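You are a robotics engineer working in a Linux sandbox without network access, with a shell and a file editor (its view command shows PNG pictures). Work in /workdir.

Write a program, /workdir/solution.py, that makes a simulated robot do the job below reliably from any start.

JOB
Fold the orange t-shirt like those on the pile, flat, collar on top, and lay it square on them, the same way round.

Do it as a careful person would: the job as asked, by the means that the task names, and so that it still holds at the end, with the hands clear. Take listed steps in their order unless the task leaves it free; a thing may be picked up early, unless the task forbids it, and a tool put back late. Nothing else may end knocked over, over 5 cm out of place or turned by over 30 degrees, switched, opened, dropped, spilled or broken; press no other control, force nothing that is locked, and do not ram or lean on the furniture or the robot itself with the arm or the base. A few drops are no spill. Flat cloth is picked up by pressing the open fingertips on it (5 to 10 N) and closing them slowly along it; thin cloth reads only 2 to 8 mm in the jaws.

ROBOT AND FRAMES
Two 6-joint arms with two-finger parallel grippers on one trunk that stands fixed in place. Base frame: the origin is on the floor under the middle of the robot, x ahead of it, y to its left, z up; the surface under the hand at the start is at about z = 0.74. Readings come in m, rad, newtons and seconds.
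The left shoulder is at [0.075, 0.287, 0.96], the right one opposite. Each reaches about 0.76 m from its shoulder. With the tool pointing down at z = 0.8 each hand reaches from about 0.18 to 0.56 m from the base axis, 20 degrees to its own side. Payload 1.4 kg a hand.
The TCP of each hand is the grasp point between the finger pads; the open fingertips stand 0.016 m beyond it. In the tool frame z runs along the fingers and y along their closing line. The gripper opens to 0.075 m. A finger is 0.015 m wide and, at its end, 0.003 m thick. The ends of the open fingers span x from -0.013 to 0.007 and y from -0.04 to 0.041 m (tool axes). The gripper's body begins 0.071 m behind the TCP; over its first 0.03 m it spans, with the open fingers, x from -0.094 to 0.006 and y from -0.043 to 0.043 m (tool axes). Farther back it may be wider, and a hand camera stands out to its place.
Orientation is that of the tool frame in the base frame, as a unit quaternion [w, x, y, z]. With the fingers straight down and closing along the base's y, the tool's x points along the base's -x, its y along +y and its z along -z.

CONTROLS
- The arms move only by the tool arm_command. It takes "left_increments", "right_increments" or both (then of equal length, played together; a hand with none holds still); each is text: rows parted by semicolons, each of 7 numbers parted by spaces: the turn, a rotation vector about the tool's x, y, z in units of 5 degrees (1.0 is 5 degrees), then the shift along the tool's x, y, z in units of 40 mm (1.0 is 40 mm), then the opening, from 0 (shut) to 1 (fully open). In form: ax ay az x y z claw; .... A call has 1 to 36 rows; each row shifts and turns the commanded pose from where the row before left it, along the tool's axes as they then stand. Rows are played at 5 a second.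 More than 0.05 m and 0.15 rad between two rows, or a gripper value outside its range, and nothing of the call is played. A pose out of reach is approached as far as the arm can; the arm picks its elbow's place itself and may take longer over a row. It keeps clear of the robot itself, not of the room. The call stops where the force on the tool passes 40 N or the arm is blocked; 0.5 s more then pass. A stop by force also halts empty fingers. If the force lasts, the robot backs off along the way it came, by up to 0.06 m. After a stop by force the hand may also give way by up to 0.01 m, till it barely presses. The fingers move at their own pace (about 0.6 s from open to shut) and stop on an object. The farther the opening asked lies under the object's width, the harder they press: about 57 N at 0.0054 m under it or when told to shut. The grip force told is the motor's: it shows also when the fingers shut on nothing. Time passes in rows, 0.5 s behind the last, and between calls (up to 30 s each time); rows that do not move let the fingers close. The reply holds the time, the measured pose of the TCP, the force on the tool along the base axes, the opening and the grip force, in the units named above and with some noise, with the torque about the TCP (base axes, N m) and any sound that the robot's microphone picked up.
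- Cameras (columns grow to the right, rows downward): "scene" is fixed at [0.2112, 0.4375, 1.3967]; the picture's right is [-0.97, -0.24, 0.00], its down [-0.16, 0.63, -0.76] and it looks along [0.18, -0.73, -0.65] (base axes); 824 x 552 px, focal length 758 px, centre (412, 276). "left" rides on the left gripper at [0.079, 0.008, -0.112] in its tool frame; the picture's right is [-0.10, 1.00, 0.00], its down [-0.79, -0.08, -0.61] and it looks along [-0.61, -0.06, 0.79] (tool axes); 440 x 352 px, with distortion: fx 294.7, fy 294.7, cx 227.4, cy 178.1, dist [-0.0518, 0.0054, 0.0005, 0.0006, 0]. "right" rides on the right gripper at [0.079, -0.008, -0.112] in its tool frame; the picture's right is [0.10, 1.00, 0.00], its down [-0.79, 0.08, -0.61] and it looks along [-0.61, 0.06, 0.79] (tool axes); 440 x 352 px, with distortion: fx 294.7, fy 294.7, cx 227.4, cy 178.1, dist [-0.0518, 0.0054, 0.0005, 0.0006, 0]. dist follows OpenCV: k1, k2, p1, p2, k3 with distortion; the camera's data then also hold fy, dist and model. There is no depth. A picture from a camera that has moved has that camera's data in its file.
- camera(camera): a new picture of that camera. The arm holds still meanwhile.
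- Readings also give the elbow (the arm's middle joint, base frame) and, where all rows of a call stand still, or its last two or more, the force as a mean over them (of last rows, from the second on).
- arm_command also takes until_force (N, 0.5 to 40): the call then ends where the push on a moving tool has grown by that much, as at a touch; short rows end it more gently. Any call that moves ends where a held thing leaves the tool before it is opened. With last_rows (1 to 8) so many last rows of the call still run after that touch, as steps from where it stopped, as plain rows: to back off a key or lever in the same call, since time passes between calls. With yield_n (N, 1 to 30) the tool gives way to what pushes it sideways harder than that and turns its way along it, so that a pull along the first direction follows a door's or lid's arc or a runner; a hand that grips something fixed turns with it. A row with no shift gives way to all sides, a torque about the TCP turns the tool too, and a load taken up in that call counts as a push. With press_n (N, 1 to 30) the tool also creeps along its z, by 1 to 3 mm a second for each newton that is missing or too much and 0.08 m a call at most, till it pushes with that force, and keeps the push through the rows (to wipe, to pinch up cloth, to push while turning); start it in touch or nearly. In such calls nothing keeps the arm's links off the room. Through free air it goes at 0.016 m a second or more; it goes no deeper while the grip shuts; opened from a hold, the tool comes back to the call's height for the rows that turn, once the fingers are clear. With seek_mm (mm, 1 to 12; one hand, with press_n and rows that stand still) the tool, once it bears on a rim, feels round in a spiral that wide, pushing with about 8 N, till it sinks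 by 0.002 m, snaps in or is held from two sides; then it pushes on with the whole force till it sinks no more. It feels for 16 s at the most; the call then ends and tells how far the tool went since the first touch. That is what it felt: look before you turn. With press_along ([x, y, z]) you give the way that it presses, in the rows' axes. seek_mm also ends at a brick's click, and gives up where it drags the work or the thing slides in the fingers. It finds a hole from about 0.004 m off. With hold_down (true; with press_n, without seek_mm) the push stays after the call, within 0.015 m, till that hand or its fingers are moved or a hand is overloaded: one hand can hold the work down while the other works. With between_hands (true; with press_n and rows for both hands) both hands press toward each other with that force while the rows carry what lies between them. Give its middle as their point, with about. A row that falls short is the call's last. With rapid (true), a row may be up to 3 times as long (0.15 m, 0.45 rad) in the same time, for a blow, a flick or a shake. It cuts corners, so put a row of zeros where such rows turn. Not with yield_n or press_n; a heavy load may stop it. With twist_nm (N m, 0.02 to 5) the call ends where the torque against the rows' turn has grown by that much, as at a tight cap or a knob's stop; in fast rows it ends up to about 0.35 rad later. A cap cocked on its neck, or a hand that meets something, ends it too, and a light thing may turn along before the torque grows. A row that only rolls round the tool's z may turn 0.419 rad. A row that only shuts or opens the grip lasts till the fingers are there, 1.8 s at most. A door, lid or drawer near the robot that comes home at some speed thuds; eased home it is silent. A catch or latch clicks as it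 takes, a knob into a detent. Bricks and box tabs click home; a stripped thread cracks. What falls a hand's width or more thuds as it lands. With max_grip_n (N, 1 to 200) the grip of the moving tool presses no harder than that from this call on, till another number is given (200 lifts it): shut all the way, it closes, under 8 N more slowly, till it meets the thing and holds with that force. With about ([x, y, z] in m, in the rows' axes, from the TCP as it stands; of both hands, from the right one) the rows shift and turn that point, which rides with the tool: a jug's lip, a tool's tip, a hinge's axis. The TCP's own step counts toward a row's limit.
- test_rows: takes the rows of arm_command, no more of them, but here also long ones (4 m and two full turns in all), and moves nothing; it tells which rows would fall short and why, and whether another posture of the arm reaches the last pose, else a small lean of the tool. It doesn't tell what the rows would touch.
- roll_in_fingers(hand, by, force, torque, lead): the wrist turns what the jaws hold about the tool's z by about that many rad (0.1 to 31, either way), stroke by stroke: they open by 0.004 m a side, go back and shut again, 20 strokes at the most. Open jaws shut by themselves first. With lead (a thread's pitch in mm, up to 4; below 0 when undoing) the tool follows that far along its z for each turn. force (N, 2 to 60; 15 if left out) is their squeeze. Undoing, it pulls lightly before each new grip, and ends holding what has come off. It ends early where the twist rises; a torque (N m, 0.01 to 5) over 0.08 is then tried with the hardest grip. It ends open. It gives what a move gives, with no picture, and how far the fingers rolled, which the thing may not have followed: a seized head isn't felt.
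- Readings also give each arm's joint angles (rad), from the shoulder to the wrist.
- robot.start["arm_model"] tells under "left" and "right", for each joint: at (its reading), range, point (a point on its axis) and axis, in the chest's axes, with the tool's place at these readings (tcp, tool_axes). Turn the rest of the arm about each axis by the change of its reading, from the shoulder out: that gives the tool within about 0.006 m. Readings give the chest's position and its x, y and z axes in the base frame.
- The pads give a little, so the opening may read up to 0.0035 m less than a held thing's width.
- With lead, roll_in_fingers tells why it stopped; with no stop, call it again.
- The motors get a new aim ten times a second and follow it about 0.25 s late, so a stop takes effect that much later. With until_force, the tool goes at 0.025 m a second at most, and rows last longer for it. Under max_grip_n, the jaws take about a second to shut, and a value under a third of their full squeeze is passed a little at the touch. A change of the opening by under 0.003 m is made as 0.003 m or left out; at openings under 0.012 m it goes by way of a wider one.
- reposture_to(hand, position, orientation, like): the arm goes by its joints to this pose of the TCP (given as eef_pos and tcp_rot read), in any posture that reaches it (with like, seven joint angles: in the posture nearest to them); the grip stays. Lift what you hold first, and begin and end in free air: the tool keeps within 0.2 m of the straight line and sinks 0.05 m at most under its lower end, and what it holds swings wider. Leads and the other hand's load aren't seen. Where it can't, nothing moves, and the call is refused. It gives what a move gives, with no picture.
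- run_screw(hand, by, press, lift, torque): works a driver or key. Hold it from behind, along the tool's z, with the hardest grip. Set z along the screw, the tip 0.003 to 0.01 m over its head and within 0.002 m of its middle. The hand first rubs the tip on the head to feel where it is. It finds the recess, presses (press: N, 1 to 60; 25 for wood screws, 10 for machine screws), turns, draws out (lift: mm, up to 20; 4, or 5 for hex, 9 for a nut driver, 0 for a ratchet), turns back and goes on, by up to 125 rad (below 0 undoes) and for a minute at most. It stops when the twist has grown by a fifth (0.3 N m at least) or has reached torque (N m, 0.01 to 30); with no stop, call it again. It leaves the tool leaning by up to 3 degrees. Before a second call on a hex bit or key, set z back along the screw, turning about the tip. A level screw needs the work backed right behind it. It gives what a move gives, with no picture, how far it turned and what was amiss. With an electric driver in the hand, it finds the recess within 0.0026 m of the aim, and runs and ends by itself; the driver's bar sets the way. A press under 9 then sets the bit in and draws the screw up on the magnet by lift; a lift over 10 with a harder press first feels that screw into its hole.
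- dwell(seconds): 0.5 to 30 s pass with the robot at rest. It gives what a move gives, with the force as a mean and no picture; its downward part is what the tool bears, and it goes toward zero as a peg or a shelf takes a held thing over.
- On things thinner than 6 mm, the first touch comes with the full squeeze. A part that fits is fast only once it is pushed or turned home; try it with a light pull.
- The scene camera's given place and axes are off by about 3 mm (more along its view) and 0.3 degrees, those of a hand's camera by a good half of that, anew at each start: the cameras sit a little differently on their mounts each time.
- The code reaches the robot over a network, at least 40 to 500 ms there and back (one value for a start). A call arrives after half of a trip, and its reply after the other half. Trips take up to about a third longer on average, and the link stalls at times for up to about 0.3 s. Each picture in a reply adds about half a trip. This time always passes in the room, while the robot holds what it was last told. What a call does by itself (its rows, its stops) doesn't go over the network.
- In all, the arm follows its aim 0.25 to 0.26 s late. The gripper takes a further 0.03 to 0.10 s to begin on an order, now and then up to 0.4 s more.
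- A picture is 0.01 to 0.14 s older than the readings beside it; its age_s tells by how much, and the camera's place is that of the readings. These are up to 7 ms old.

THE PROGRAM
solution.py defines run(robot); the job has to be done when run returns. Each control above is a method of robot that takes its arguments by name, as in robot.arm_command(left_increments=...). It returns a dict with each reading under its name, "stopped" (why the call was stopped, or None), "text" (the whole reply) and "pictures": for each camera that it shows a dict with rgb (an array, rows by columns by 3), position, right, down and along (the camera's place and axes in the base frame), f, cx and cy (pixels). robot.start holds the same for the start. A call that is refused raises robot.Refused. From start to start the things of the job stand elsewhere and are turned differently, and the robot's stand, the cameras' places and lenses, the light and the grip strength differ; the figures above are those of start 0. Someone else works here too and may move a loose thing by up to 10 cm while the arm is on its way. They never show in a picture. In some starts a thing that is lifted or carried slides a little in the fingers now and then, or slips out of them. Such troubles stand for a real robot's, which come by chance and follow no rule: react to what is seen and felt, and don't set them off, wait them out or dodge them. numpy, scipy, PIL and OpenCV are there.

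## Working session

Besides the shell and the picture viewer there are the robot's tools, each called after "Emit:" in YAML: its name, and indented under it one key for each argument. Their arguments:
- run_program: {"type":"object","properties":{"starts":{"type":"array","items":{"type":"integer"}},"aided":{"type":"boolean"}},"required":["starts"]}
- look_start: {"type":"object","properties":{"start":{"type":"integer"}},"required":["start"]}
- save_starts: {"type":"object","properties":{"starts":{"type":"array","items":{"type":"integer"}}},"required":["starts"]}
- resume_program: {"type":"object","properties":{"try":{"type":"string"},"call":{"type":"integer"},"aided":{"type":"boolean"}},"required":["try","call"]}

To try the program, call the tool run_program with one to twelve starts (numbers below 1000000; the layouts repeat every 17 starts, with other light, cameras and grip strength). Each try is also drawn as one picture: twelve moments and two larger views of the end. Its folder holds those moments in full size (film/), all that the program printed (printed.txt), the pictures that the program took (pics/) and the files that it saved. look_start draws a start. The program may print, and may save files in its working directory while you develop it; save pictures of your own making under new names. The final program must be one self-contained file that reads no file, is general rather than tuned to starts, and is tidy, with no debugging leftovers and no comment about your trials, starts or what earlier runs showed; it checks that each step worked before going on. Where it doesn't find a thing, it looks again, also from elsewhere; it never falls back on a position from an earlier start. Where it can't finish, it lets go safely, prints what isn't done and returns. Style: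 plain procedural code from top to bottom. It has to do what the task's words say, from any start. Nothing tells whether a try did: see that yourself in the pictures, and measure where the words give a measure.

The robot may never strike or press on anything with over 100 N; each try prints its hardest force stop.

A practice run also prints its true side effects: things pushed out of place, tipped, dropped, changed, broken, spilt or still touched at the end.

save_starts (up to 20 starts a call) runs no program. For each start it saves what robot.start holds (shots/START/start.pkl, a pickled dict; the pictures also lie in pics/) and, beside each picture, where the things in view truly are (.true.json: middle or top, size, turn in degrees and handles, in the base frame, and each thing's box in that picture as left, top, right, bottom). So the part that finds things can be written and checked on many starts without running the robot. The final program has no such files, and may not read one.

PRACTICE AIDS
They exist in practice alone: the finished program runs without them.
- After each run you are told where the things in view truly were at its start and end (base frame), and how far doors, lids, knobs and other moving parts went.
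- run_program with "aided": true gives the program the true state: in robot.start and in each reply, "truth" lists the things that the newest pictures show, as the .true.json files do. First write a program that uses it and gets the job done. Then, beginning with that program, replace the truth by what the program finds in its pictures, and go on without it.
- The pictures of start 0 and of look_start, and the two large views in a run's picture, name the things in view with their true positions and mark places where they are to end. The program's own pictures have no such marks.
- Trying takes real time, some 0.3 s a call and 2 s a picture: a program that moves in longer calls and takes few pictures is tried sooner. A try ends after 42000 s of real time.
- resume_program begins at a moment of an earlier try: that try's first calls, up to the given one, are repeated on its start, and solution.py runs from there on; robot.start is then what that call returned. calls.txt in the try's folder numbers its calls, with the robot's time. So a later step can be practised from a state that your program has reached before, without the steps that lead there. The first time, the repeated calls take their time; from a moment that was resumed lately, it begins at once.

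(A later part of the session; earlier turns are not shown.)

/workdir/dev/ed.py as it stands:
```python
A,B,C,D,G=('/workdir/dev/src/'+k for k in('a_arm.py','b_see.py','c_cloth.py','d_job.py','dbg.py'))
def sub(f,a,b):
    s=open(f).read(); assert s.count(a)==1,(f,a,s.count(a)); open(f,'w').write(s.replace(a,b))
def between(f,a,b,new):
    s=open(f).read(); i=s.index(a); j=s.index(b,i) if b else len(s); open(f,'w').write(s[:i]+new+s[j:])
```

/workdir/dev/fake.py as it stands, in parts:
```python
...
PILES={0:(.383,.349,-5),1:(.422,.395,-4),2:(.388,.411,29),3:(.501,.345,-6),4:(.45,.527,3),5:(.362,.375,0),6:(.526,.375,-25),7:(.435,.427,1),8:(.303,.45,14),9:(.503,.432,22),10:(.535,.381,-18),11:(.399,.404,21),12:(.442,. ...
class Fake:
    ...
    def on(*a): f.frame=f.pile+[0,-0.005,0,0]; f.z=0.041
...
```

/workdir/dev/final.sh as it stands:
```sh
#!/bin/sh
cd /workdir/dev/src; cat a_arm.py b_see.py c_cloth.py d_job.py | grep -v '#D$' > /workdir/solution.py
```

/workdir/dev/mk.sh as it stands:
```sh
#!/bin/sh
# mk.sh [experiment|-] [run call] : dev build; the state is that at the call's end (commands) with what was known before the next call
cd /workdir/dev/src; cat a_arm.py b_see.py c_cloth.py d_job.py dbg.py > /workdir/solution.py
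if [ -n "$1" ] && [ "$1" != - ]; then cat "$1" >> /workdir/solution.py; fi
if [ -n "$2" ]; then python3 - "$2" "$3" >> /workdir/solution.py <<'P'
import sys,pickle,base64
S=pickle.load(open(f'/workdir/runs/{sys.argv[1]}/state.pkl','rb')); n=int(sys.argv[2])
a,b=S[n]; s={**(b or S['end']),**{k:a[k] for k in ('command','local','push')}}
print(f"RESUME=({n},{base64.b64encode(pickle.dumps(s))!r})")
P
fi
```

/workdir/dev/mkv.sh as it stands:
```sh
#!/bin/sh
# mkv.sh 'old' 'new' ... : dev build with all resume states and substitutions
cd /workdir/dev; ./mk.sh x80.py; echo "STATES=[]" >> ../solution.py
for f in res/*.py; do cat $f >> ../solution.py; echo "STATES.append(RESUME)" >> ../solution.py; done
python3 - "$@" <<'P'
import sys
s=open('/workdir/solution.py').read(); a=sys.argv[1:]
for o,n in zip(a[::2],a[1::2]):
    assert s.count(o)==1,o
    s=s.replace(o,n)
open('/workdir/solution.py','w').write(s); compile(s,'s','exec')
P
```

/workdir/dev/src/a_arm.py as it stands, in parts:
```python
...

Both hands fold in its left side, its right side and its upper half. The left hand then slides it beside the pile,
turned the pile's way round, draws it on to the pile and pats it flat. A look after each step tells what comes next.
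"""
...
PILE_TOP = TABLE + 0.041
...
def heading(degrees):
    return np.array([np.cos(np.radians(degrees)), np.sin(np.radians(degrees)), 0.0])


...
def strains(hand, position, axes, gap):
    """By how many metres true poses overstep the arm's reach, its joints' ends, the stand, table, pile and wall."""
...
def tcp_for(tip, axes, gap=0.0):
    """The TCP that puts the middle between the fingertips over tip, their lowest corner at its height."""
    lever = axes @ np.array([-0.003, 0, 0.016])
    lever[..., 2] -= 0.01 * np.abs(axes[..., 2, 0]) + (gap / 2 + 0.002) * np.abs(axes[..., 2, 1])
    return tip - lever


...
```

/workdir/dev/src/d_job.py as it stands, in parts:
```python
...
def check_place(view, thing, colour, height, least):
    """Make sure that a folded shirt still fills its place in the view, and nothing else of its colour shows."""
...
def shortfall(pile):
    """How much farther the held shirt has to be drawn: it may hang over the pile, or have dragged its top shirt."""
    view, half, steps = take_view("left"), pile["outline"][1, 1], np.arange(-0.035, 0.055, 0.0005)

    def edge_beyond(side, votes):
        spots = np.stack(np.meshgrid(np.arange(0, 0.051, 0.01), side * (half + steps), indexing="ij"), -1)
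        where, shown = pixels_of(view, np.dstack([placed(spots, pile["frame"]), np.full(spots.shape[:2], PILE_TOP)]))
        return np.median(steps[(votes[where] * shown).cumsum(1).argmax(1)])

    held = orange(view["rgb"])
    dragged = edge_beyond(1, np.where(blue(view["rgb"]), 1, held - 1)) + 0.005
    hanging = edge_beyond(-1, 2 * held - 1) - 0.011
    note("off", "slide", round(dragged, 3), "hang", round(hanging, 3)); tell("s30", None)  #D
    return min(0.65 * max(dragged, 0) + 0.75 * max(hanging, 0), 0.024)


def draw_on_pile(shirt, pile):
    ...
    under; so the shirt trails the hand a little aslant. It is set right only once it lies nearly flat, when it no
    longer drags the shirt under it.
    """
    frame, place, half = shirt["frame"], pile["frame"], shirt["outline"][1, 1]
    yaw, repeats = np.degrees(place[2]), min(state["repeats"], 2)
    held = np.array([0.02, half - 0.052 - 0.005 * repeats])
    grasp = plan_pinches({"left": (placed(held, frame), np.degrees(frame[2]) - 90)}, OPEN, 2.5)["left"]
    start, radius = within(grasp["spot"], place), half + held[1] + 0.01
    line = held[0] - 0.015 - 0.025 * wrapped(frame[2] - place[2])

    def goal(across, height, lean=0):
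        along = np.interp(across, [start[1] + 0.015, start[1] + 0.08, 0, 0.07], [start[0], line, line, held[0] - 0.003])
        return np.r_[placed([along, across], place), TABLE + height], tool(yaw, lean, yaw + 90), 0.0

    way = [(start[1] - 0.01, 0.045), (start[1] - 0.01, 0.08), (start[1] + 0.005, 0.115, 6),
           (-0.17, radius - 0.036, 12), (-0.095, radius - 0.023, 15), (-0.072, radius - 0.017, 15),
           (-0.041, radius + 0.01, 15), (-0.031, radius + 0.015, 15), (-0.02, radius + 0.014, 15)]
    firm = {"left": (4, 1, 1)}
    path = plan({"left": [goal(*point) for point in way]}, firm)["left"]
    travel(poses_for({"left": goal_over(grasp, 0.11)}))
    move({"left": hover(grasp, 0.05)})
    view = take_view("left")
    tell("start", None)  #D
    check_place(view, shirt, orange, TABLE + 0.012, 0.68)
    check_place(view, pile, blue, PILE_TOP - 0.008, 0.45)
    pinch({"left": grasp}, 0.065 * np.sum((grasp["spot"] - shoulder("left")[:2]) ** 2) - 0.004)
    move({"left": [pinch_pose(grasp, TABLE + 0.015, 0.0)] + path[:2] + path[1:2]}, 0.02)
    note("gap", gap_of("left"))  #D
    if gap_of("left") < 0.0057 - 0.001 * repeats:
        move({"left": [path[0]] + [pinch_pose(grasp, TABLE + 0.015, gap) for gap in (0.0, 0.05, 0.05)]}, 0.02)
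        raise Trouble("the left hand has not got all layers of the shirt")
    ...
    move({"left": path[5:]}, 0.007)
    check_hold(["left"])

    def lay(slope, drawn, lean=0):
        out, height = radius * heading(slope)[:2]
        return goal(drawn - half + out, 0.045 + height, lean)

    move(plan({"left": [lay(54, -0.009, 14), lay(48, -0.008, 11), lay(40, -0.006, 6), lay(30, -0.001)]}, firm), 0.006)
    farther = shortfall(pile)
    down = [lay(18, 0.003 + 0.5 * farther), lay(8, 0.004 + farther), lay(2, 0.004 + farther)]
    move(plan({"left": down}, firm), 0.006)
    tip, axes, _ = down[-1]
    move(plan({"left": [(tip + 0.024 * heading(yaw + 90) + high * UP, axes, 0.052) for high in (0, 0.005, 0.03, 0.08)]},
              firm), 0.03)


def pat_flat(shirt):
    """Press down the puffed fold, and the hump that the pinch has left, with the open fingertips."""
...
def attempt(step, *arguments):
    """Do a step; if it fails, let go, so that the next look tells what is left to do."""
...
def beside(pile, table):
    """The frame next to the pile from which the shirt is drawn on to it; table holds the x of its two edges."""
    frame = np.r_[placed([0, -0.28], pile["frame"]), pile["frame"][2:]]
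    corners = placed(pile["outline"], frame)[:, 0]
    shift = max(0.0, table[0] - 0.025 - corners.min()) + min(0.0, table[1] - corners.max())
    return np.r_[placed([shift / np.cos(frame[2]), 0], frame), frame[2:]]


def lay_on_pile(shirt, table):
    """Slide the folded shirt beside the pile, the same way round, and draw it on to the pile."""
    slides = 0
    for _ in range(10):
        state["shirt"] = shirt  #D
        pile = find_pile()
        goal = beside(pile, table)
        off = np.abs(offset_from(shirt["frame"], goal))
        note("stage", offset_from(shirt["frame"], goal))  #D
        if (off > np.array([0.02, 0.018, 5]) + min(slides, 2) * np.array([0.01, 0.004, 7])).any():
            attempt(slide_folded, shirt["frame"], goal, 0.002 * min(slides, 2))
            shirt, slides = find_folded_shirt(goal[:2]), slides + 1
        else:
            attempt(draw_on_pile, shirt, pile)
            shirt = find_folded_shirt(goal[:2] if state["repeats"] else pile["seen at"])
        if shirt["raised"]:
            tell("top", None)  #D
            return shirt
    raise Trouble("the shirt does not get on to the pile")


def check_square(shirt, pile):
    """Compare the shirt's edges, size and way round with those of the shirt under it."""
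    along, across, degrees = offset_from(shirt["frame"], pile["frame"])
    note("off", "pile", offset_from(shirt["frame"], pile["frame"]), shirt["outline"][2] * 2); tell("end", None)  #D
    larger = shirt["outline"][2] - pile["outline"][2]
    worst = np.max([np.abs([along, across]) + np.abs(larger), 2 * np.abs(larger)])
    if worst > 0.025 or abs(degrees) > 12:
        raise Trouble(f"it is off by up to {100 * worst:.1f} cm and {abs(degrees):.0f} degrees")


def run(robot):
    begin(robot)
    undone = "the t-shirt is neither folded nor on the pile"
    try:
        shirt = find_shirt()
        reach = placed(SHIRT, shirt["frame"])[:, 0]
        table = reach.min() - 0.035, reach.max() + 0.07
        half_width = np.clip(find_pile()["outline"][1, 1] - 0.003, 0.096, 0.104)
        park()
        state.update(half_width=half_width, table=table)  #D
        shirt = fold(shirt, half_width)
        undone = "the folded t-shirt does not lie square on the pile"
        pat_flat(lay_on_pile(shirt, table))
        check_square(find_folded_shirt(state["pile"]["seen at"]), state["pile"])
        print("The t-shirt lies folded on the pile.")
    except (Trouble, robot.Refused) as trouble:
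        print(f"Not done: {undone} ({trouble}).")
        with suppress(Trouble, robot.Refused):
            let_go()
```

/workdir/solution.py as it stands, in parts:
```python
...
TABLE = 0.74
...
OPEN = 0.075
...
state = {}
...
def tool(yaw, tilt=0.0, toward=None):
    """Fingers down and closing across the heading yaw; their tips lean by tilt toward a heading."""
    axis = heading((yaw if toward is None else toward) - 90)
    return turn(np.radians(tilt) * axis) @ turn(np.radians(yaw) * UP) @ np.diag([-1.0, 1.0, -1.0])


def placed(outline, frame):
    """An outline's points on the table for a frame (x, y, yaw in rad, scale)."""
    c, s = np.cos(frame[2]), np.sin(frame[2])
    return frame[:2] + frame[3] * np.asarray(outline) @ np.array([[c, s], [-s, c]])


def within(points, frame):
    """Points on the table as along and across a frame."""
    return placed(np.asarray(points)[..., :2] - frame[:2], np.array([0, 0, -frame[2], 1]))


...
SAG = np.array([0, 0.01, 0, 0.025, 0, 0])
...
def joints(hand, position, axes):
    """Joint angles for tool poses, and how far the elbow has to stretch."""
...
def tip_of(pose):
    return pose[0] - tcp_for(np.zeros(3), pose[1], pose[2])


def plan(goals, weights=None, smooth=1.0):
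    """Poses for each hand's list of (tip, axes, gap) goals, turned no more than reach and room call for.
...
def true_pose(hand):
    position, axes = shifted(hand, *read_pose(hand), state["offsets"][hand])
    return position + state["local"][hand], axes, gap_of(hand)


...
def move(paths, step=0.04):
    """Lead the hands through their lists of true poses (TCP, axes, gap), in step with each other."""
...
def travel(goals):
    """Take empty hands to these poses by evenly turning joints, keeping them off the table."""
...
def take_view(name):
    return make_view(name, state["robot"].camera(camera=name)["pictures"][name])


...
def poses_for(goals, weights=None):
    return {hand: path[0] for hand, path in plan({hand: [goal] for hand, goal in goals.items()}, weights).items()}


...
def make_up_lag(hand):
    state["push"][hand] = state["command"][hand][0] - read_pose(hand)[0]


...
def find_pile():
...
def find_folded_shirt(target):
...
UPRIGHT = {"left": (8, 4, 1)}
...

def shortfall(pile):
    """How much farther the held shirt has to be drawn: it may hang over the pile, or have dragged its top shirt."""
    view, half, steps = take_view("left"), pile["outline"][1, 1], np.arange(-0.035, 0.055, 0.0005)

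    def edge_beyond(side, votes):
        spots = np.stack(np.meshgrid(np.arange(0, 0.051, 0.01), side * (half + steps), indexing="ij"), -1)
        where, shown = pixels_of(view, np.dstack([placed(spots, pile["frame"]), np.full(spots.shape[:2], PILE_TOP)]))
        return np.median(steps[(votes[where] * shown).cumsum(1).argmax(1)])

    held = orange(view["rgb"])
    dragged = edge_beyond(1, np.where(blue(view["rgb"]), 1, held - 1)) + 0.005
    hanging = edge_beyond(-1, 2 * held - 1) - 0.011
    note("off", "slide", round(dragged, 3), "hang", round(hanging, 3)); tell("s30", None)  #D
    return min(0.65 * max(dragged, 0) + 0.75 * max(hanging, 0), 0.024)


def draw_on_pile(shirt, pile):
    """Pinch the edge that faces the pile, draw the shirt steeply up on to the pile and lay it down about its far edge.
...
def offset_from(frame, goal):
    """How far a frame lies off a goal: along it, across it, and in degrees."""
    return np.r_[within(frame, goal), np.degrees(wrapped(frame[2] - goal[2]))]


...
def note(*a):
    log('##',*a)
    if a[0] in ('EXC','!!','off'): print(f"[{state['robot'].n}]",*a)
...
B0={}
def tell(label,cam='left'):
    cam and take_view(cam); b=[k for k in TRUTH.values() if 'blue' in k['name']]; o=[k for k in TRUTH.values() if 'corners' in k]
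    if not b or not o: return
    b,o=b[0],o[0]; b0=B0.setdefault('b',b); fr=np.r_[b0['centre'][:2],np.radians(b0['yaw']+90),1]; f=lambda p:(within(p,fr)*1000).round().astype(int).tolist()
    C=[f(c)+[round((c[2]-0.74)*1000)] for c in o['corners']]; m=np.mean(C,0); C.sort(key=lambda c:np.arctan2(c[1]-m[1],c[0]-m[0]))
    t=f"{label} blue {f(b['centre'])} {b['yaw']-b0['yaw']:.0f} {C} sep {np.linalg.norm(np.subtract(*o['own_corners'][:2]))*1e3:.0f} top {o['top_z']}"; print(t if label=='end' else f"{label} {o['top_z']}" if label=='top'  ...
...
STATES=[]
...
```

View /workdir/runs/099_start172/film.png

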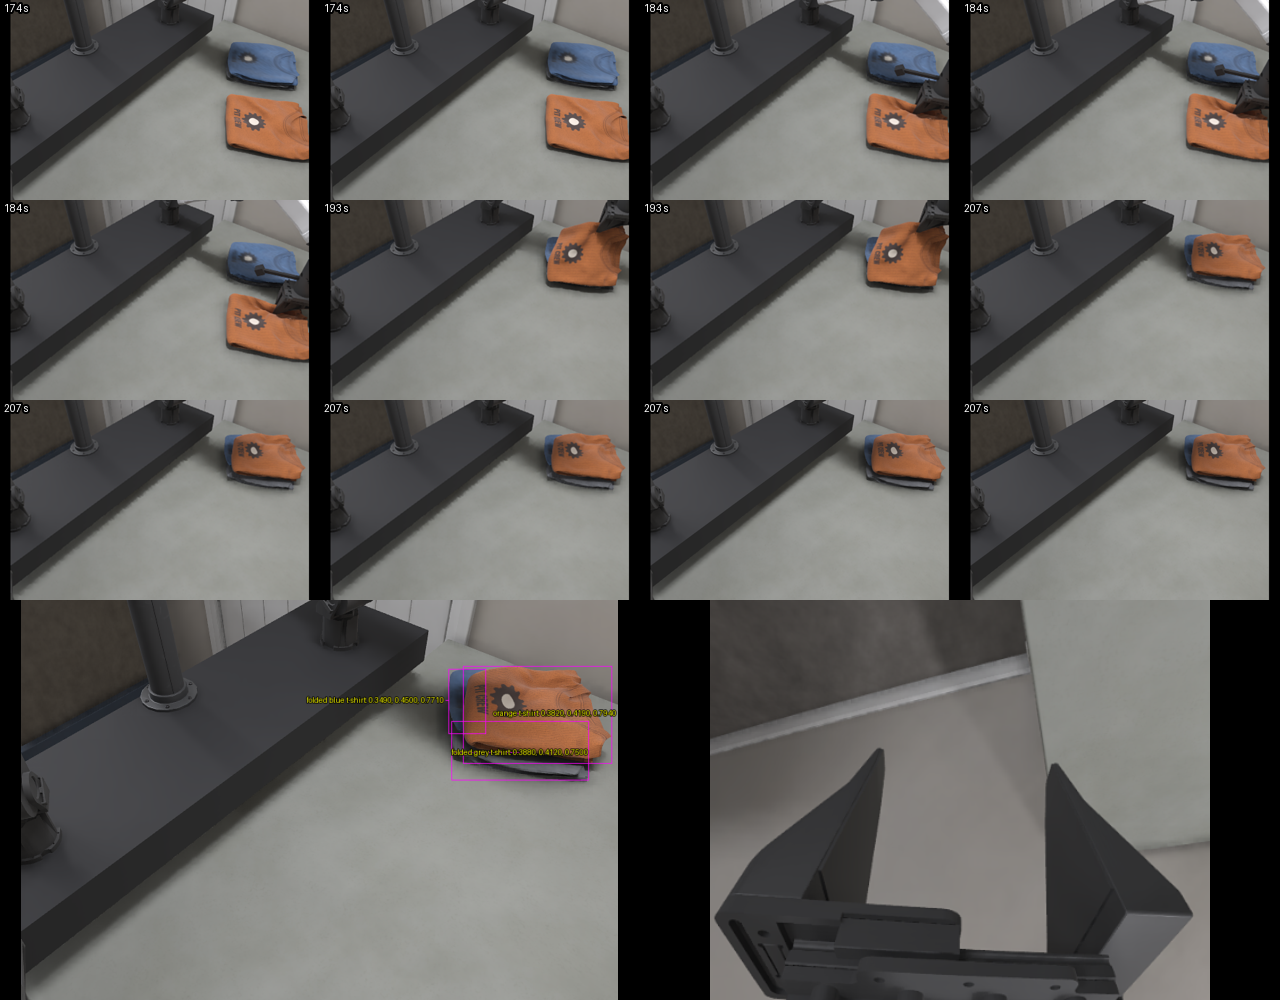

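```bash
cd /workdir/dev && rm -rf old/src_093 && cp -r src old/src_093 && cat > /tmp/e.py <<'E'
from ed import *
sub(D,'def shortfall(pile):','''def even_up(pile):
    """Nudge the pile's right side with leaning fingers, so that its top shirt has no overhang for cloth to catch on."""
    frame, half = pile["frame"], pile["outline"][1, 1]

    def goal(away, height):
        return np.r_[placed([0, -half - away], frame), TABLE + height], tool(np.degrees(frame[2]) - 90, 15), OPEN

    travel(poses_for({"left": goal(0.035, 0.13)}))
    move(plan({"left": [goal(0.035, 0.06)] * 2}, UPRIGHT))
    make_up_lag("left")
    move(plan({"left": [goal(0.035, 0.03), goal(0.035, 0.008), goal(0.01, 0.008), goal(0.01, 0.008)]}, UPRIGHT), 0.008)
    note("!!", "even", within(tip_of(true_pose("left")), frame), tip_of(true_pose("left"))[2] - TABLE, half); take_view("left")  #D
    move(plan({"left": [goal(0.03, 0.015), goal(0.03, 0.06), goal(0.03, 0.13)]}, UPRIGHT))


def shortfall(pile):''')
E
PYTHONPATH=. python3 /tmp/e.py; cat > src/x80.py <<'E'
def piles(label):
    b=[k for k in TRUTH.values() if 'blue' in k['name']]; g=[k for k in TRUTH.values() if 'grey' in k['name']]
    if not b or not g: return
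    b,g=b[0],g[0]; b0=B0.setdefault('p',b); fr=np.r_[b0['centre'][:2],np.radians(b0['yaw']+90),1]; f=lambda p:(within(p,fr)*1000).round().astype(int).tolist()
    print(label,'blue',f(b['centre']),b['yaw']-b0['yaw'],'grey',f(g['centre']),g['yaw']-b0['yaw'],'seen',f(state['pile']['frame']))
def job():
    find_pile(); piles('before'); even_up(state['pile']); find_pile(); piles('after')
    draw_on_pile(state['shirt'],state['pile']); s=find_folded_shirt(state['pile']['seen at']); tell('end',None); print('seen',offset_from(s['frame'],state['pile']['frame']),s['outline'][2]*2,'before',state['shirt']['outline'][2]*2)
_run2=run
def run(robot):
    global RESUME
    RESUME=min(STATES,key=lambda r:np.linalg.norm(pickle.loads(base64.b64decode(r[1]))['command']['left'][0]-robot.start['left_eef_pos'])); _run2(robot)
E
./mkv.sh; python3 - <<'P'
import sys; sys.path.insert(0,'/workdir')
import solution as S, numpy as np
from fake import PILES
for h in S.HANDS:
    for k,v in (('offsets',S.SAG.copy()),('local',np.zeros(3)),('push',np.zeros(3))): S.state.setdefault(k,{})[h]=v
for n,q in enumerate(PILES):
    fr=np.array([q[0],q[1],np.radians(q[2]),1]); S.state['pile']={'frame':fr,'outline':np.array([[-.118,-.103],[-.118,.103],[.118,.103],[.118,-.103]])}
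    G=[(np.r_[S.placed([0,-.103-a],fr),.74+z],S.tool(q[2]-90,15),S.OPEN) for a,z in ((.035,.03),(.035,.008),(.01,.008))]
    P=S.plan({'left':G},S.UPRIGHT)['left']
    print(n,np.degrees(S.Rotation.from_matrix(G[-1][1].T@P[-1][1]).as_rotvec()).round(),S.joints('left',*P[-1][:2])[0].round(2))
P
```

```text
Traceback (most recent call last):
  File "<stdin>", line 7, in <module>
TypeError: 'int' object is not subscriptable
```

```bash
cd /workdir/dev && cat > t70.py <<'P'
import sys; sys.path.insert(0,'/workdir')
import solution as S, numpy as np
from fake import PILES
for h in S.HANDS:
    for k,v in (('offsets',S.SAG.copy()),('local',np.zeros(3)),('push',np.zeros(3))): S.state.setdefault(k,{})[h]=v
for n,q in PILES.items():
    fr=np.array([q[0],q[1],np.radians(q[2]),1]); S.state['pile']={'frame':fr,'outline':np.array([[-.118,-.103],[-.118,.103],[.118,.103],[.118,-.103]])}
    G=[(np.r_[S.placed([0,-.103-a],fr),.74+z],S.tool(q[2]-90,15),S.OPEN) for a,z in ((.035,.03),(.035,.008),(.01,.008))]
    P=S.plan({'left':G},S.UPRIGHT)['left']
    print(n,np.degrees(S.Rotation.from_matrix(G[-1][1].T@P[-1][1]).as_rotvec()).round(),S.joints('left',*P[-1][:2])[0].round(2))
P
python3 t70.py; grep -n "FORMS\b" -A8 src/b_see.py | head -90
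```

```text
0 [ 0. 10. -0.] [-0.28  0.51  2.11  0.51 -0.08  1.38]
1 [ 0. 14. -0.] [-0.15  0.61  1.95  0.58 -0.02  1.49]
2 [ 1.  3. -0.] [ 0.03  0.66  1.82  0.57 -0.19  1.08]
3 [ 0. 12. -0.] [-0.22  0.85  1.49  0.8  -0.06  1.45]
4 [ 0. 21.  0.] [0.14 0.75 1.7  0.68 0.1  1.66]
5 [ 0. 10. -0.] [-0.21  0.47  2.18  0.48 -0.08  1.36]
6 [ 0. 26.  0.] [-0.24  0.75  1.74  0.62  0.18  1.77]
7 [ 0. 14. -0.] [-0.06  0.67  1.83  0.63 -0.02  1.49]
8 [ 0. 11. -0.] [ 0.05  0.39  2.32  0.42 -0.07  1.37]
9 [ 0.  4. -0.] [ 0.04  1.04  1.11  0.94 -0.18  1.23]
10 [ 0. 22.  0.] [-0.2   0.84  1.54  0.75  0.12  1.69]
11 [ 1.  5. -0.] [-0.02  0.66  1.82  0.6  -0.17  1.18]
12 [ 0. 19. -0.] [0.02 0.68 1.83 0.63 0.06 1.61]
13 [ 0. 24.  0.] [-0.34  0.48  2.22  0.42  0.15  1.7 ]
14 [ 0. 13. -0.] [-0.25  0.7   1.77  0.66 -0.03  1.48]
15 [ 0.  7. -0.] [ 0.06  1.08  1.03  1.   -0.14  1.32]
16 [ 0. 10. -0.] [-0.36  0.43  2.24  0.45 -0.08  1.35]
272:FORMS = {"flat": (flat_outline, [], CLOTH),
273-         "half": (half_outline, [0.015] * 6 + [0.005, 0.005, 0.004], TABLE + 0.005),
274-         "strip": (strip_outline, [0.015] * 6 + [0.01] * 3, TABLE + 0.006),
275-         "folded": (folded_outline, [0.02, 0.02, 0.01], TABLE + 0.012)}
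276-
277-
278-def fit_form(views, form, frame, colour=orange, raised=0.0):
279-    """Refine a form's frame and shape from the colour's edges in the views."""
280:    outline_of, spread, height = FORMS[form]
281-    edge_sets = [edges_of(view, colour(view["rgb"]), 4) for view in views]
282-    first = 3 + len(spread)
283-    spread = [0.03, 0.03, 0.15] + spread + ([0.005] * 3 + [0.002] * 3) * len(views)
284-
285-    def model(x):
286-        poses = [camera_pose(view, error=error) for view, error in zip(views, x[first:].reshape(-1, 6))]
287-        return poses, placed(outline_of(x[3:first]), frame + np.r_[x[:3], 0])
288-
--
297:    outline_of, spread, _ = FORMS[form]
298-    return search(votes, outline_of(np.zeros(len(spread))), yaws)
```

```bash
cd /workdir/dev && cat >> t70.py <<'P'
    f=S.strains('left',S.tcp_for(*G[-1]),G[-1][1],S.OPEN)[0]; k=np.argsort(-f)[:4]; print('    ',k,f[k],len(f),S.joints('left',S.tcp_for(*G[-1]),G[-1][1])[0])
P
python3 t70.py | head -16; grep -n "def folded_outline" -A8 src/b_see.py
```

```text
0 [ 0. 10. -0.] [-0.28  0.51  2.11  0.51 -0.08  1.38]
     [49 53 48 54] [ 0.0027  0.0023  0.0023 -0.0012] 84 [-0.1763  0.4834  2.1365  0.4979 -0.2607  1.4787]
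1 [ 0. 14. -0.] [-0.15  0.61  1.95  0.58 -0.02  1.49]
     [48 53 49 54] [ 0.0034  0.0034  0.0024 -0.0015] 84 [-0.0283  0.5915  1.9478  0.6134 -0.2616  1.6138]
2 [ 1.  3. -0.] [ 0.03  0.66  1.82  0.57 -0.19  1.08]
     [49 53 48 54] [ 0.0011 -0.0006 -0.0006 -0.0022] 84 [ 0.0498  0.6366  1.8693  0.5181 -0.2345  1.1006]
3 [ 0. 12. -0.] [-0.22  0.85  1.49  0.8  -0.06  1.45]
     [53 48 49 54] [ 0.0028  0.0028  0.0015 -0.0023] 84 [-0.138   0.8318  1.5049  0.796  -0.2617  1.5363]
4 [ 0. 21.  0.] [0.14 0.75 1.7  0.68 0.1  1.66]
     [48 53 49 54] [ 0.0052  0.0052  0.0018 -0.002 ] 84 [ 0.2988  0.7827  1.5983  0.826  -0.2537  1.8256]
5 [ 0. 10. -0.] [-0.21  0.47  2.18  0.48 -0.08  1.36]
     [49 53 48 54] [ 0.0028  0.0022  0.0022 -0.0011] 84 [-0.1     0.4408  2.2083  0.4658 -0.2605  1.4673]
6 [ 0. 26.  0.] [-0.24  0.75  1.74  0.62  0.18  1.77]
     [48 53 49 54] [ 0.0063  0.0063  0.0017 -0.0019] 84 [-0.0484  0.8189  1.531   0.8927 -0.2419  1.971 ]
7 [ 0. 14. -0.] [-0.06  0.67  1.83  0.63 -0.02  1.49]
     [48 53 49 54] [ 0.0034  0.0034  0.0021 -0.0017] 84 [ 0.0576  0.6572  1.8295  0.6657 -0.2616  1.6123]
264:def folded_outline(shape):
265-    """A folded shirt about its middle, the collar ahead: shape holds changes of length, width and taper."""
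266-    length, width, taper = 0.117 + shape[0] / 2, 0.104 + shape[1] / 2, shape[2] / 2
267-    half = [(-length, width - taper), (0, width), (length, width)]
268-    return np.array(half + [(a, -b) for a, b in half[::-1]])
269-
270-
271-# For each form of the shirt: its outline, the spreads of its shape values and the height of its edges.
272-FORMS = {"flat": (flat_outline, [], CLOTH),
```

```bash
cd /workdir/dev && cat > /tmp/e.py <<'E'
from ed import *
s=open(D).read(); i=s.index('def even_up(pile):'); j=s.index('def shortfall(pile):')
s=s[:i]+'''def even_up(pile):
    """Nudge the pile's right side with leaning fingers, so that its top shirt has no overhang for cloth to catch on."""
    yaw, spot = np.degrees(pile["frame"][2]), placed([0, -pile["outline"][1, 1] - 0.035], pile["frame"])
    goals = [(np.r_[spot, TABLE + height], tool(yaw - 90, 15), OPEN) for height in (0.13, 0.06, 0.008)]
    high, over, low = plan({"left": goals}, UPRIGHT)["left"]
    travel({"left": high})
    move({"left": [over] * 2})
    make_up_lag("left")
    move({"left": [low] + [(low[0] + 0.025 * heading(yaw + 90), *low[1:])] * 2}, 0.008)
    note("!!", "even", within(tip_of(true_pose("left")), pile["frame"]), tip_of(true_pose("left"))[2] - TABLE, pile["outline"][1, 1]); take_view("left")  #D
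    move({"left": [low, over, high]})


'''+s[j:]
open(D,'w').write(s)
E
PYTHONPATH=. python3 /tmp/e.py; ./mkv.sh
```

```text
(no output)
```

Emit:
resume_program:
  try: "093_start168"
  call: 83
  aided: true

```text
start 168: the program ran to its end; ended at 258 s after 23 calls; force stops 0; side effects: none; picture: runs/102_start168/film.png
truly, at the start (base frame, m): orange t-shirt middle [0.493, -0.005, 0.742], its own corners (two of the hem, then the upper outer ends) [[0.231, -0.184, 0.742], [0.236, 0.181, 0.743], [0.624, 0.267, 0.743], [0.616, -0.281, 0.743]], the middle of its top edge [0.717, -0.008, 0.742], 100% lying open; folded blue t-shirt middle [0.515, 0.451, 0.771], turned -72.0 degrees; folded grey t-shirt middle [0.517, 0.458, 0.75], turned -74.0 degrees
truly, at the end (base frame, m): orange t-shirt middle [0.503, 0.474, 0.796], its own corners (two of the hem, then the upper outer ends) [[0.594, 0.54, 0.795], [0.615, 0.518, 0.79], [0.519, 0.516, 0.799], [0.516, 0.446, 0.79]], the middle of its top edge [0.599, 0.52, 0.791], 24% lying open; folded blue t-shirt middle [0.497, 0.475, 0.771], turned -67.0 degrees; folded grey t-shirt middle [0.512, 0.464, 0.75], turned -72.0 degrees
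before blue [0, 0] 0.0 grey [4, 6] -2.0 seen [-8, 21]
[88] !! even [ 0.002 -0.118] 0.004740284275491113 0.10188200704077911
after blue [-5, 15] 3.0 grey [1, 13] 0.0 seen [-13, 38]
start blue [0, 0] 0 sep 12 ; [102] off slide 0.007 hang 0.01
s30 blue [-4, 13] 2 sep 31 ; end blue [-4, 13] 2 [[-90, -91, 50], [124, -76, 42], [91, 114, 74], [-99, 93, 45]] sep 31 top 0.822
seen [0.007 0.007 5.959] [0.225 0.197] before [0.225 0.193]
```

Emit:
resume_program:
  try: "093_start172"
  call: 85
  aided: true

```text
start 172: the program ran to its end; ended at 219 s after 23 calls; force stops 0; side effects: none; picture: runs/103_start172/film.png
truly, at the start (base frame, m): orange t-shirt middle [0.436, -0.041, 0.742], its own corners (two of the hem, then the upper outer ends) [[0.176, -0.223, 0.742], [0.177, 0.142, 0.743], [0.563, 0.233, 0.743], [0.562, -0.316, 0.743]], the middle of its top edge [0.66, -0.042, 0.742], 100% lying open; folded blue t-shirt middle [0.388, 0.411, 0.771], turned -61.0 degrees; folded grey t-shirt middle [0.388, 0.412, 0.75], turned -63.0 degrees
truly, at the end (base frame, m): orange t-shirt middle [0.381, 0.418, 0.796], its own corners (two of the hem, then the upper outer ends) [[0.457, 0.497, 0.794], [0.472, 0.478, 0.791], [0.388, 0.486, 0.794], [0.407, 0.395, 0.79]], the middle of its top edge [0.469, 0.491, 0.793], 24% lying open; folded blue t-shirt middle [0.371, 0.431, 0.771], turned -58.0 degrees; folded grey t-shirt middle [0.386, 0.415, 0.75], turned -62.0 degrees
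before blue [0, 0] 0.0 grey [0, 1] -2.0 seen [7, 9]
[90] !! even [-0.    -0.116] 0.0026999456769463137 0.10236367564491756
after blue [-1, 11] 1.0 grey [0, 4] -1.0 seen [6, 21]
start blue [0, 0] 0 sep 21 ; [104] off slide 0.015 hang -0.002
s30 blue [-4, 15] 2 sep 24 ; end blue [-4, 15] 2 [[-95, -105, 63], [116, -84, 58], [95, 94, 52], [-103, 73, 56]] sep 24 top 0.825
seen [0.003 0.002 5.374] [0.227 0.202] before [0.233 0.202]
```

Emit:
resume_program:
  try: "093_start166"
  call: 94
  aided: true

```text
start 166: the program ran to its end; ended at 238 s after 23 calls; force stops 0; side effects: none; picture: runs/104_start166/film.png
truly, at the start (base frame, m): orange t-shirt middle [0.542, -0.135, 0.742], its own corners (two of the hem, then the upper outer ends) [[0.253, -0.266, 0.742], [0.321, 0.093, 0.743], [0.717, 0.111, 0.742], [0.615, -0.428, 0.743]], the middle of its top edge [0.762, -0.177, 0.742], 100% lying open; folded blue t-shirt middle [0.427, 0.36, 0.771], turned -117.0 degrees; folded grey t-shirt middle [0.428, 0.365, 0.75], turned -118.0 degrees
truly, at the end (base frame, m): orange t-shirt middle [0.437, 0.379, 0.795], its own corners (two of the hem, then the upper outer ends) [[0.54, 0.355, 0.789], [0.544, 0.336, 0.791], [0.454, 0.386, 0.791], [0.416, 0.392, 0.793]], the middle of its top edge [0.539, 0.339, 0.793], 27% lying open; folded blue t-shirt middle [0.432, 0.38, 0.771], turned -114.0 degrees; folded grey t-shirt middle [0.429, 0.367, 0.75], turned -118.0 degrees
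before blue [0, 0] 0.0 grey [-1, 5] -1.0 seen [-2, 7]
[99] !! even [ 0.002 -0.112] 0.007215012506647689 0.10072511963344688
after blue [-1, 8] 2.0 grey [-1, 7] -1.0 seen [-4, 16]
start blue [0, 0] 0 sep 16 ; [113] off slide 0.013 hang 0.011
s30 blue [-3, 12] 1 sep 22 ; end blue [-3, 12] 1 [[-96, -83, 56], [123, -74, 34], [92, 115, 66], [-107, 97, 52]] sep 20 top 0.825
seen [0.008 0.009 2.09 ] [0.222 0.211] before [0.23  0.202]
```

Emit:
resume_program:
  try: "091_start155"
  call: 86
  aided: true

```text
start 155: the program ran to its end; ended at 224 s after 23 calls; force stops 0; side effects: none; picture: runs/105_start155/film.png
truly, at the start (base frame, m): orange t-shirt middle [0.436, -0.041, 0.742], its own corners (two of the hem, then the upper outer ends) [[0.176, -0.223, 0.742], [0.177, 0.142, 0.743], [0.563, 0.233, 0.743], [0.562, -0.316, 0.743]], the middle of its top edge [0.66, -0.042, 0.742], 100% lying open; folded blue t-shirt middle [0.388, 0.411, 0.771], turned -61.0 degrees; folded grey t-shirt middle [0.388, 0.412, 0.75], turned -63.0 degrees
truly, at the end (base frame, m): orange t-shirt middle [0.371, 0.421, 0.795], its own corners (two of the hem, then the upper outer ends) [[0.456, 0.508, 0.794], [0.471, 0.48, 0.796], [0.382, 0.492, 0.799], [0.387, 0.395, 0.79]], the middle of its top edge [0.456, 0.486, 0.79], 25% lying open; folded blue t-shirt middle [0.371, 0.428, 0.771], turned -57.0 degrees; folded grey t-shirt middle [0.387, 0.413, 0.75], turned -62.0 degrees
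before blue [0, 0] 0.0 grey [0, 1] -2.0 seen [-4, 7]
[91] !! even [-0.    -0.116] 0.005297043300834359 0.10185958412159907
after blue [-2, 7] 2.0 grey [1, 2] -1.0 seen [-7, 17]
start blue [0, 0] 0 sep 20 ; [105] off slide 0.015 hang 0.007
s30 blue [-4, 16] 2 sep 29 ; end blue [-4, 16] 2 [[-114, -90, 56], [114, -77, 51], [83, 113, 59], [-111, 91, 55]] sep 32 top 0.821
seen [-0.003  0.005  4.709] [0.229 0.198] before [0.233 0.199]
```

```bash
cd /workdir/dev && ./mkv.sh '(-0.095, radius - 0.023, 15), (-0.072, radius - 0.017, 15),' '(-0.1, radius - 0.023, 15), (-0.082, radius - 0.014, 15),' '(-0.041, radius + 0.01, 15), (-0.031, radius + 0.015, 15), (-0.02, radius + 0.014, 15)]' '(-0.068, radius + 0.012, 15), (-0.06, radius + 0.026, 15), (-0.044, radius + 0.025, 15), (-0.02, radius + 0.014, 15)]'
```

```text
(no output)
```

Emit:
resume_program:
  try: "093_start172"
  call: 85
  aided: true

```text
start 172: the program ran to its end; ended at 220 s after 23 calls; force stops 0; side effects: none; picture: runs/106_start172/film.png
truly, at the start (base frame, m): orange t-shirt middle [0.436, -0.041, 0.742], its own corners (two of the hem, then the upper outer ends) [[0.176, -0.223, 0.742], [0.177, 0.142, 0.743], [0.563, 0.233, 0.743], [0.562, -0.316, 0.743]], the middle of its top edge [0.66, -0.042, 0.742], 100% lying open; folded blue t-shirt middle [0.388, 0.411, 0.771], turned -61.0 degrees; folded grey t-shirt middle [0.388, 0.412, 0.75], turned -63.0 degrees
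truly, at the end (base frame, m): orange t-shirt middle [0.382, 0.415, 0.796], its own corners (two of the hem, then the upper outer ends) [[0.461, 0.489, 0.795], [0.471, 0.475, 0.79], [0.389, 0.483, 0.795], [0.407, 0.39, 0.79]], the middle of its top edge [0.466, 0.487, 0.791], 24% lying open; folded blue t-shirt middle [0.38, 0.422, 0.771], turned -59.0 degrees; folded grey t-shirt middle [0.386, 0.415, 0.75], turned -62.0 degrees
before blue [0, 0] 0.0 grey [0, 1] -2.0 seen [7, 9]
[90] !! even [-0.    -0.116] 0.0029947341806789707 0.10236367564491756
after blue [-1, 10] 1.0 grey [0, 4] -1.0 seen [6, 22]
start blue [0, 0] 0 sep 21 ; [104] off slide -0.001 hang 0.005
s30 blue [0, 4] 1 sep 27 ; end blue [0, 4] 1 [[-97, -107, 64], [114, -86, 41], [87, 99, 69], [-104, 73, 57]] sep 18 top 0.825
seen [ 0.001 -0.002  4.568] [0.226 0.202] before [0.233 0.202]
```

Emit:
resume_program:
  try: "091_start155"
  call: 86
  aided: true

```text
start 155: the program ran to its end; ended at 225 s after 23 calls; force stops 0; side effects: none; picture: runs/107_start155/film.png
truly, at the start (base frame, m): orange t-shirt middle [0.436, -0.041, 0.742], its own corners (two of the hem, then the upper outer ends) [[0.176, -0.223, 0.742], [0.177, 0.142, 0.743], [0.563, 0.233, 0.743], [0.562, -0.316, 0.743]], the middle of its top edge [0.66, -0.042, 0.742], 100% lying open; folded blue t-shirt middle [0.388, 0.411, 0.771], turned -61.0 degrees; folded grey t-shirt middle [0.388, 0.412, 0.75], turned -63.0 degrees
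truly, at the end (base frame, m): orange t-shirt middle [0.372, 0.413, 0.794], its own corners (two of the hem, then the upper outer ends) [[0.46, 0.495, 0.794], [0.468, 0.475, 0.794], [0.388, 0.481, 0.8], [0.388, 0.386, 0.79]], the middle of its top edge [0.455, 0.476, 0.793], 25% lying open; folded blue t-shirt middle [0.382, 0.417, 0.771], turned -59.0 degrees
before blue [0, 0] 0.0 grey [0, 1] -2.0 seen [-4, 7]
[91] !! even [-0.001 -0.115] 0.004695964428987565 0.10185958412159907
after blue [-2, 8] 2.0 grey [1, 3] -1.0 seen [-8, 17]
start blue [0, 0] 0 sep 20 ; [105] off slide -0.001 hang 0.001
s30 blue [0, 0] 0 sep 25 ; end blue [0, 0] 0 [[-118, -99, 52], [114, -82, 49], [90, 100, 45], [-118, 84, 51]] sep 22 top 0.821
seen [-0.005 -0.004  4.932] [0.229 0.196] before [0.233 0.199]
```

Emit:
resume_program:
  try: "093_start166"
  call: 94
  aided: true

```text
start 166: the program ran to its end; ended at 239 s after 23 calls; force stops 0; side effects: none; picture: runs/108_start166/film.png
truly, at the start (base frame, m): orange t-shirt middle [0.542, -0.135, 0.742], its own corners (two of the hem, then the upper outer ends) [[0.253, -0.266, 0.742], [0.321, 0.093, 0.743], [0.717, 0.111, 0.742], [0.615, -0.428, 0.743]], the middle of its top edge [0.762, -0.177, 0.742], 100% lying open; folded blue t-shirt middle [0.427, 0.36, 0.771], turned -117.0 degrees; folded grey t-shirt middle [0.428, 0.365, 0.75], turned -118.0 degrees
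truly, at the end (base frame, m): orange t-shirt middle [0.437, 0.375, 0.795], its own corners (two of the hem, then the upper outer ends) [[0.531, 0.353, 0.787], [0.539, 0.298, 0.79], [0.454, 0.358, 0.792], [0.417, 0.396, 0.793]], the middle of its top edge [0.536, 0.34, 0.789], 28% lying open; folded blue t-shirt middle [0.43, 0.368, 0.771], turned -115.0 degrees; folded grey t-shirt middle [0.429, 0.367, 0.75], turned -118.0 degrees
before blue [0, 0] 0.0 grey [-1, 5] -1.0 seen [-2, 7]
[99] !! even [ 0.002 -0.112] 0.006944182962602019 0.10072511963344688
after blue [-1, 8] 2.0 grey [-1, 7] -1.0 seen [-3, 15]
start blue [0, 0] 0 sep 16 ; [113] off slide 0.002 hang 0.026
s30 blue [0, 0] 0 sep 56 ; end blue [0, 0] 0 [[-93, -89, 44], [123, -94, 46], [95, 117, 65], [-106, 102, 50]] sep 56 top 0.823
seen [0.007 0.006 4.147] [0.221 0.219] before [0.23  0.202]
```

Emit:
resume_program:
  try: "093_start168"
  call: 83
  aided: true

```text
start 168: the program ran to its end; ended at 259 s after 23 calls; force stops 0; side effects: none; picture: runs/109_start168/film.png
truly, at the start (base frame, m): orange t-shirt middle [0.493, -0.005, 0.742], its own corners (two of the hem, then the upper outer ends) [[0.231, -0.184, 0.742], [0.236, 0.181, 0.743], [0.624, 0.267, 0.743], [0.616, -0.281, 0.743]], the middle of its top edge [0.717, -0.008, 0.742], 100% lying open; folded blue t-shirt middle [0.515, 0.451, 0.771], turned -72.0 degrees; folded grey t-shirt middle [0.517, 0.458, 0.75], turned -74.0 degrees
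truly, at the end (base frame, m): orange t-shirt middle [0.502, 0.476, 0.796], its own corners (two of the hem, then the upper outer ends) [[0.589, 0.544, 0.785], [0.615, 0.51, 0.782], [0.516, 0.519, 0.799], [0.519, 0.45, 0.79]], the middle of its top edge [0.597, 0.521, 0.786], 24% lying open; folded blue t-shirt middle [0.486, 0.482, 0.771], turned -69.0 degrees; folded grey t-shirt middle [0.511, 0.464, 0.75], turned -72.0 degrees
before blue [0, 0] 0.0 grey [4, 6] -2.0 seen [-8, 21]
[88] !! even [ 0.    -0.118] 0.004589254105756724 0.10188200704077911
after blue [-6, 17] 3.0 grey [0, 14] 0.0 seen [-13, 38]
start blue [0, 0] 0 sep 12 ; [102] off slide 0.016 hang 0.005
s30 blue [-11, 22] 0 sep 45 ; end blue [-11, 22] 0 [[-92, -88, 50], [121, -76, 34], [93, 110, 82], [-96, 96, 45]] sep 43 top 0.826
seen [0.005 0.008 4.07 ] [0.22  0.198] before [0.225 0.193]
```

```bash
cd /workdir/dev && grep -h "## folded" ../runs/10[6-9]*/log.txt | cut -c1-70; cat > /tmp/e.py <<'E'
from ed import *
sub(D,'tool(yaw - 90, 15), OPEN) for height in (0.13','tool(yaw - 93, 20), OPEN) for height in (0.13')
sub(D,'(-0.095, radius - 0.023, 15), (-0.072, radius - 0.017, 15),','(-0.097, radius - 0.023, 15), (-0.079, radius - 0.015, 15),')
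sub(D,'(-0.041, radius + 0.01, 15), (-0.031, radius + 0.015, 15), (-0.02, radius + 0.014, 15)]','''(-0.061, radius + 0.01, 15), (-0.052, radius + 0.021, 15), (-0.037, radius + 0.021, 15),
           (-0.02, radius + 0.014, 15)]''')
E
PYTHONPATH=. python3 /tmp/e.py; ./mkv.sh
```

```text
## folded [0.39  0.422 0.487 1.   ] 0.82 [0.74 0.   0.   0.  ]
## folded [0.382 0.433 0.527 1.   ] 0.81 [0.714 0.    0.    0.   ]
## folded [0.384 0.433 0.606 1.   ] 0.85 [0.844 0.    0.    0.   ]
## folded [0.381 0.415 0.49  1.   ] 0.84 [0.727 0.    0.    0.   ]
## folded [0.373 0.423 0.541 1.   ] 0.75 [0.727 0.    0.    0.   ]
## folded [0.371 0.416 0.627 1.   ] 0.93 [0.844 0.    0.    0.   ]
## folded [ 0.428  0.367 -0.471  1.   ] 0.85 [0.753 0.    0.    0.   ]
## folded [ 0.431  0.375 -0.442  1.   ] 0.85 [0.727 0.    0.    0.   ]
## folded [ 0.44   0.378 -0.37   1.   ] 0.57 [0.    0.    0.    0.857]
## folded [0.501 0.468 0.38  1.   ] 0.78 [0.636 0.    0.    0.   ]
## folded [0.49  0.483 0.376 1.   ] 0.83 [0.714 0.    0.    0.   ]
## folded [0.492 0.492 0.447 1.   ] 0.84 [0.87 0.   0.   0.  ]
```

Emit:
resume_program:
  try: "093_start168"
  call: 83
  aided: true

```text
start 168: the program ran to its end; ended at 259 s after 23 calls; force stops 0; side effects: none; picture: runs/110_start168/film.png
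truly, at the start (base frame, m): orange t-shirt middle [0.493, -0.005, 0.742], its own corners (two of the hem, then the upper outer ends) [[0.231, -0.184, 0.742], [0.236, 0.181, 0.743], [0.624, 0.267, 0.743], [0.616, -0.281, 0.743]], the middle of its top edge [0.717, -0.008, 0.742], 100% lying open; folded blue t-shirt middle [0.515, 0.451, 0.771], turned -72.0 degrees; folded grey t-shirt middle [0.517, 0.458, 0.75], turned -74.0 degrees
truly, at the end (base frame, m): orange t-shirt middle [0.505, 0.476, 0.796], its own corners (two of the hem, then the upper outer ends) [[0.598, 0.54, 0.801], [0.619, 0.514, 0.796], [0.518, 0.518, 0.803], [0.52, 0.448, 0.791]], the middle of its top edge [0.603, 0.521, 0.801], 24% lying open; folded blue t-shirt middle [0.495, 0.476, 0.771], turned -69.0 degrees; folded grey t-shirt middle [0.514, 0.462, 0.75], turned -73.0 degrees
before blue [0, 0] 0.0 grey [4, 6] -2.0 seen [-8, 21]
[88] !! even [ 0.001 -0.12 ] 0.005195844636972424 0.10188200704077911
after blue [-5, 14] 2.0 grey [2, 11] -1.0 seen [-12, 36]
start blue [0, 0] 0 sep 12 ; [102] off slide 0.01 hang 0.011
s30 blue [-6, 16] 1 sep 37 ; end blue [-6, 16] 1 [[-88, -89, 51], [125, -74, 36], [91, 117, 75], [-102, 95, 47]] sep 34 top 0.821
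seen [0.008 0.009 5.569] [0.224 0.198] before [0.225 0.193]
```

Emit:
resume_program:
  try: "093_start166"
  call: 94
  aided: true

```text
start 166: the program ran to its end; ended at 240 s after 23 calls; force stops 0; side effects: none; picture: runs/111_start166/film.png
truly, at the start (base frame, m): orange t-shirt middle [0.542, -0.135, 0.742], its own corners (two of the hem, then the upper outer ends) [[0.253, -0.266, 0.742], [0.321, 0.093, 0.743], [0.717, 0.111, 0.742], [0.615, -0.428, 0.743]], the middle of its top edge [0.762, -0.177, 0.742], 100% lying open; folded blue t-shirt middle [0.427, 0.36, 0.771], turned -117.0 degrees; folded grey t-shirt middle [0.428, 0.365, 0.75], turned -118.0 degrees
truly, at the end (base frame, m): orange t-shirt middle [0.442, 0.376, 0.795], its own corners (two of the hem, then the upper outer ends) [[0.54, 0.349, 0.788], [0.542, 0.306, 0.791], [0.457, 0.366, 0.792], [0.423, 0.399, 0.792]], the middle of its top edge [0.539, 0.334, 0.789], 28% lying open; folded blue t-shirt middle [0.435, 0.369, 0.771], turned -118.0 degrees; folded grey t-shirt middle [0.428, 0.366, 0.75], turned -118.0 degrees
before blue [0, 0] 0.0 grey [-1, 5] -1.0 seen [-2, 7]
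[99] !! even [ 0.001 -0.112] 0.006598078257731066 0.10072511963344688
after blue [3, 11] -1.0 grey [-2, 6] -1.0 seen [1, 16]
start blue [0, 0] 0 sep 16 ; [113] off slide 0.004 hang 0.028
s30 blue [0, 1] 0 sep 46 ; end blue [0, 1] 0 [[-93, -90, 44], [124, -82, 38], [93, 117, 64], [-107, 101, 50]] sep 43 top 0.825
seen [0.006 0.009 3.618] [0.221 0.217] before [0.23  0.202]
```

```bash
cd /workdir/dev && cat > /tmp/e.py <<'E'
from ed import *
sub(D,'''    travel({"left": high})
    move({"left": [over] * 2})
''','''    travel({"left": high})
    move({"left": [over] * 2})
    check_place(take_view("left"), pile, blue, PILE_TOP - 0.008, 0.2)
    piles("before")  #D
''')
sub(D,'''    note("!!", "even", within(tip_of(true_pose("left")), pile["frame"]), tip_of(true_pose("left"))[2] - TABLE, pile["outline"][1, 1]); take_view("left")  #D''','''    note("even", within(tip_of(true_pose("left")), pile["frame"]), tip_of(true_pose("left"))[2] - TABLE, pile["outline"][1, 1])  #D''')
sub(D,'''def shortfall(pile):
    """How much farther the held shirt has to be drawn: it may hang over the pile, or have dragged its top shirt."""''','''def overhangs(pile):
    """How far the held shirt has dragged the pile's top shirt along, and how far it still hangs over the pile."""''')
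sub(D,'''    return min(0.65 * max(dragged, 0) + 0.75 * max(hanging, 0), 0.024)''','''    return max(dragged, 0), max(hanging, 0)''')
sub(D,'''    farther = shortfall(pile)
''','''    pile["dragged"], hanging = overhangs(pile)
    farther = min(0.6 * pile["dragged"] + 0.55 * hanging, 0.024)
''')
sub(D,'''    tell("start", None)  #D''','''    piles("after"); tell("start", None)  #D''')
sub(D,'line = held[0] - 0.015 - 0.025','line = held[0] - 0.02 - 0.025')
sub(D,'''    larger = shirt["outline"][2] - pile["outline"][2]
''','''    across = max(abs(across), abs(across - pile.get("dragged", 0)))
    larger = shirt["outline"][2] - pile["outline"][2]
''')
sub(D,'''        pat_flat(lay_on_pile(shirt, table))''','''        attempt(even_up, find_pile())
        pat_flat(lay_on_pile(shirt, table))''')
sub(D,'''        goal = beside(pile, table)
''','''        goal = beside(pile, table)
''')
sub(A,'''Both hands fold in its left side, its right side and its upper half. The left hand then slides it beside the pile,
turned the pile's way round, draws it on to the pile and pats it flat. A look after each step tells what comes next.''','''Both hands fold in its left side, its right side and its upper half. The left hand then evens up the pile's side,
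slides the shirt beside it, turned the pile's way round, draws it on to the pile and pats it flat. A look after each
step tells what comes next.''')
E
PYTHONPATH=. python3 /tmp/e.py; python3 - <<'P'
s=open('/workdir/dev/src/x80.py').read(); i=s.index('def job')
open('/workdir/dev/src/x80.py','w').write(s[i:].replace(" piles('before');","").replace("; piles('after')",""))
open('/workdir/dev/src/dbg.py','a').write(s[:i].replace(",'seen',f(state['pile']['frame']))",",end='; ')").replace("b['yaw']-b0['yaw']","round(b['yaw']-b0['yaw'])").replace("g['yaw']-b0['yaw']","round(g['yaw']-b0['yaw'])"))
P
./final.sh && python3 fake.py | tail -17; ./mk.sh; python3 fake.py | tail -2
```

```text
0 folded t=241 {}
1 folded t=236 {}
2 folded t=235 {}
3 folded t=237 {'r1': (0.004, 0)}
4 folded t=255 {'r1': (0.005, 0)}
5 folded t=243 {}
6 folded t=236 {'r5': (0.009, 0)}
7 folded t=232 {}
8 folded t=234 {}
9 folded t=247 {}
10 folded t=255 {'r1': (0.004, 0)}
11 folded t=237 {}
12 folded t=234 {}
13 folded t=237 {'r1': (0.004, 0), 'r5': (0.011, 0)}
14 folded t=236 {}
15 folded t=242 {'r1': (0.004, 0)}
16 folded t=236 {}
15 folded t=242 {'r1': (0.004, 20)}
16 folded t=236 {}
```

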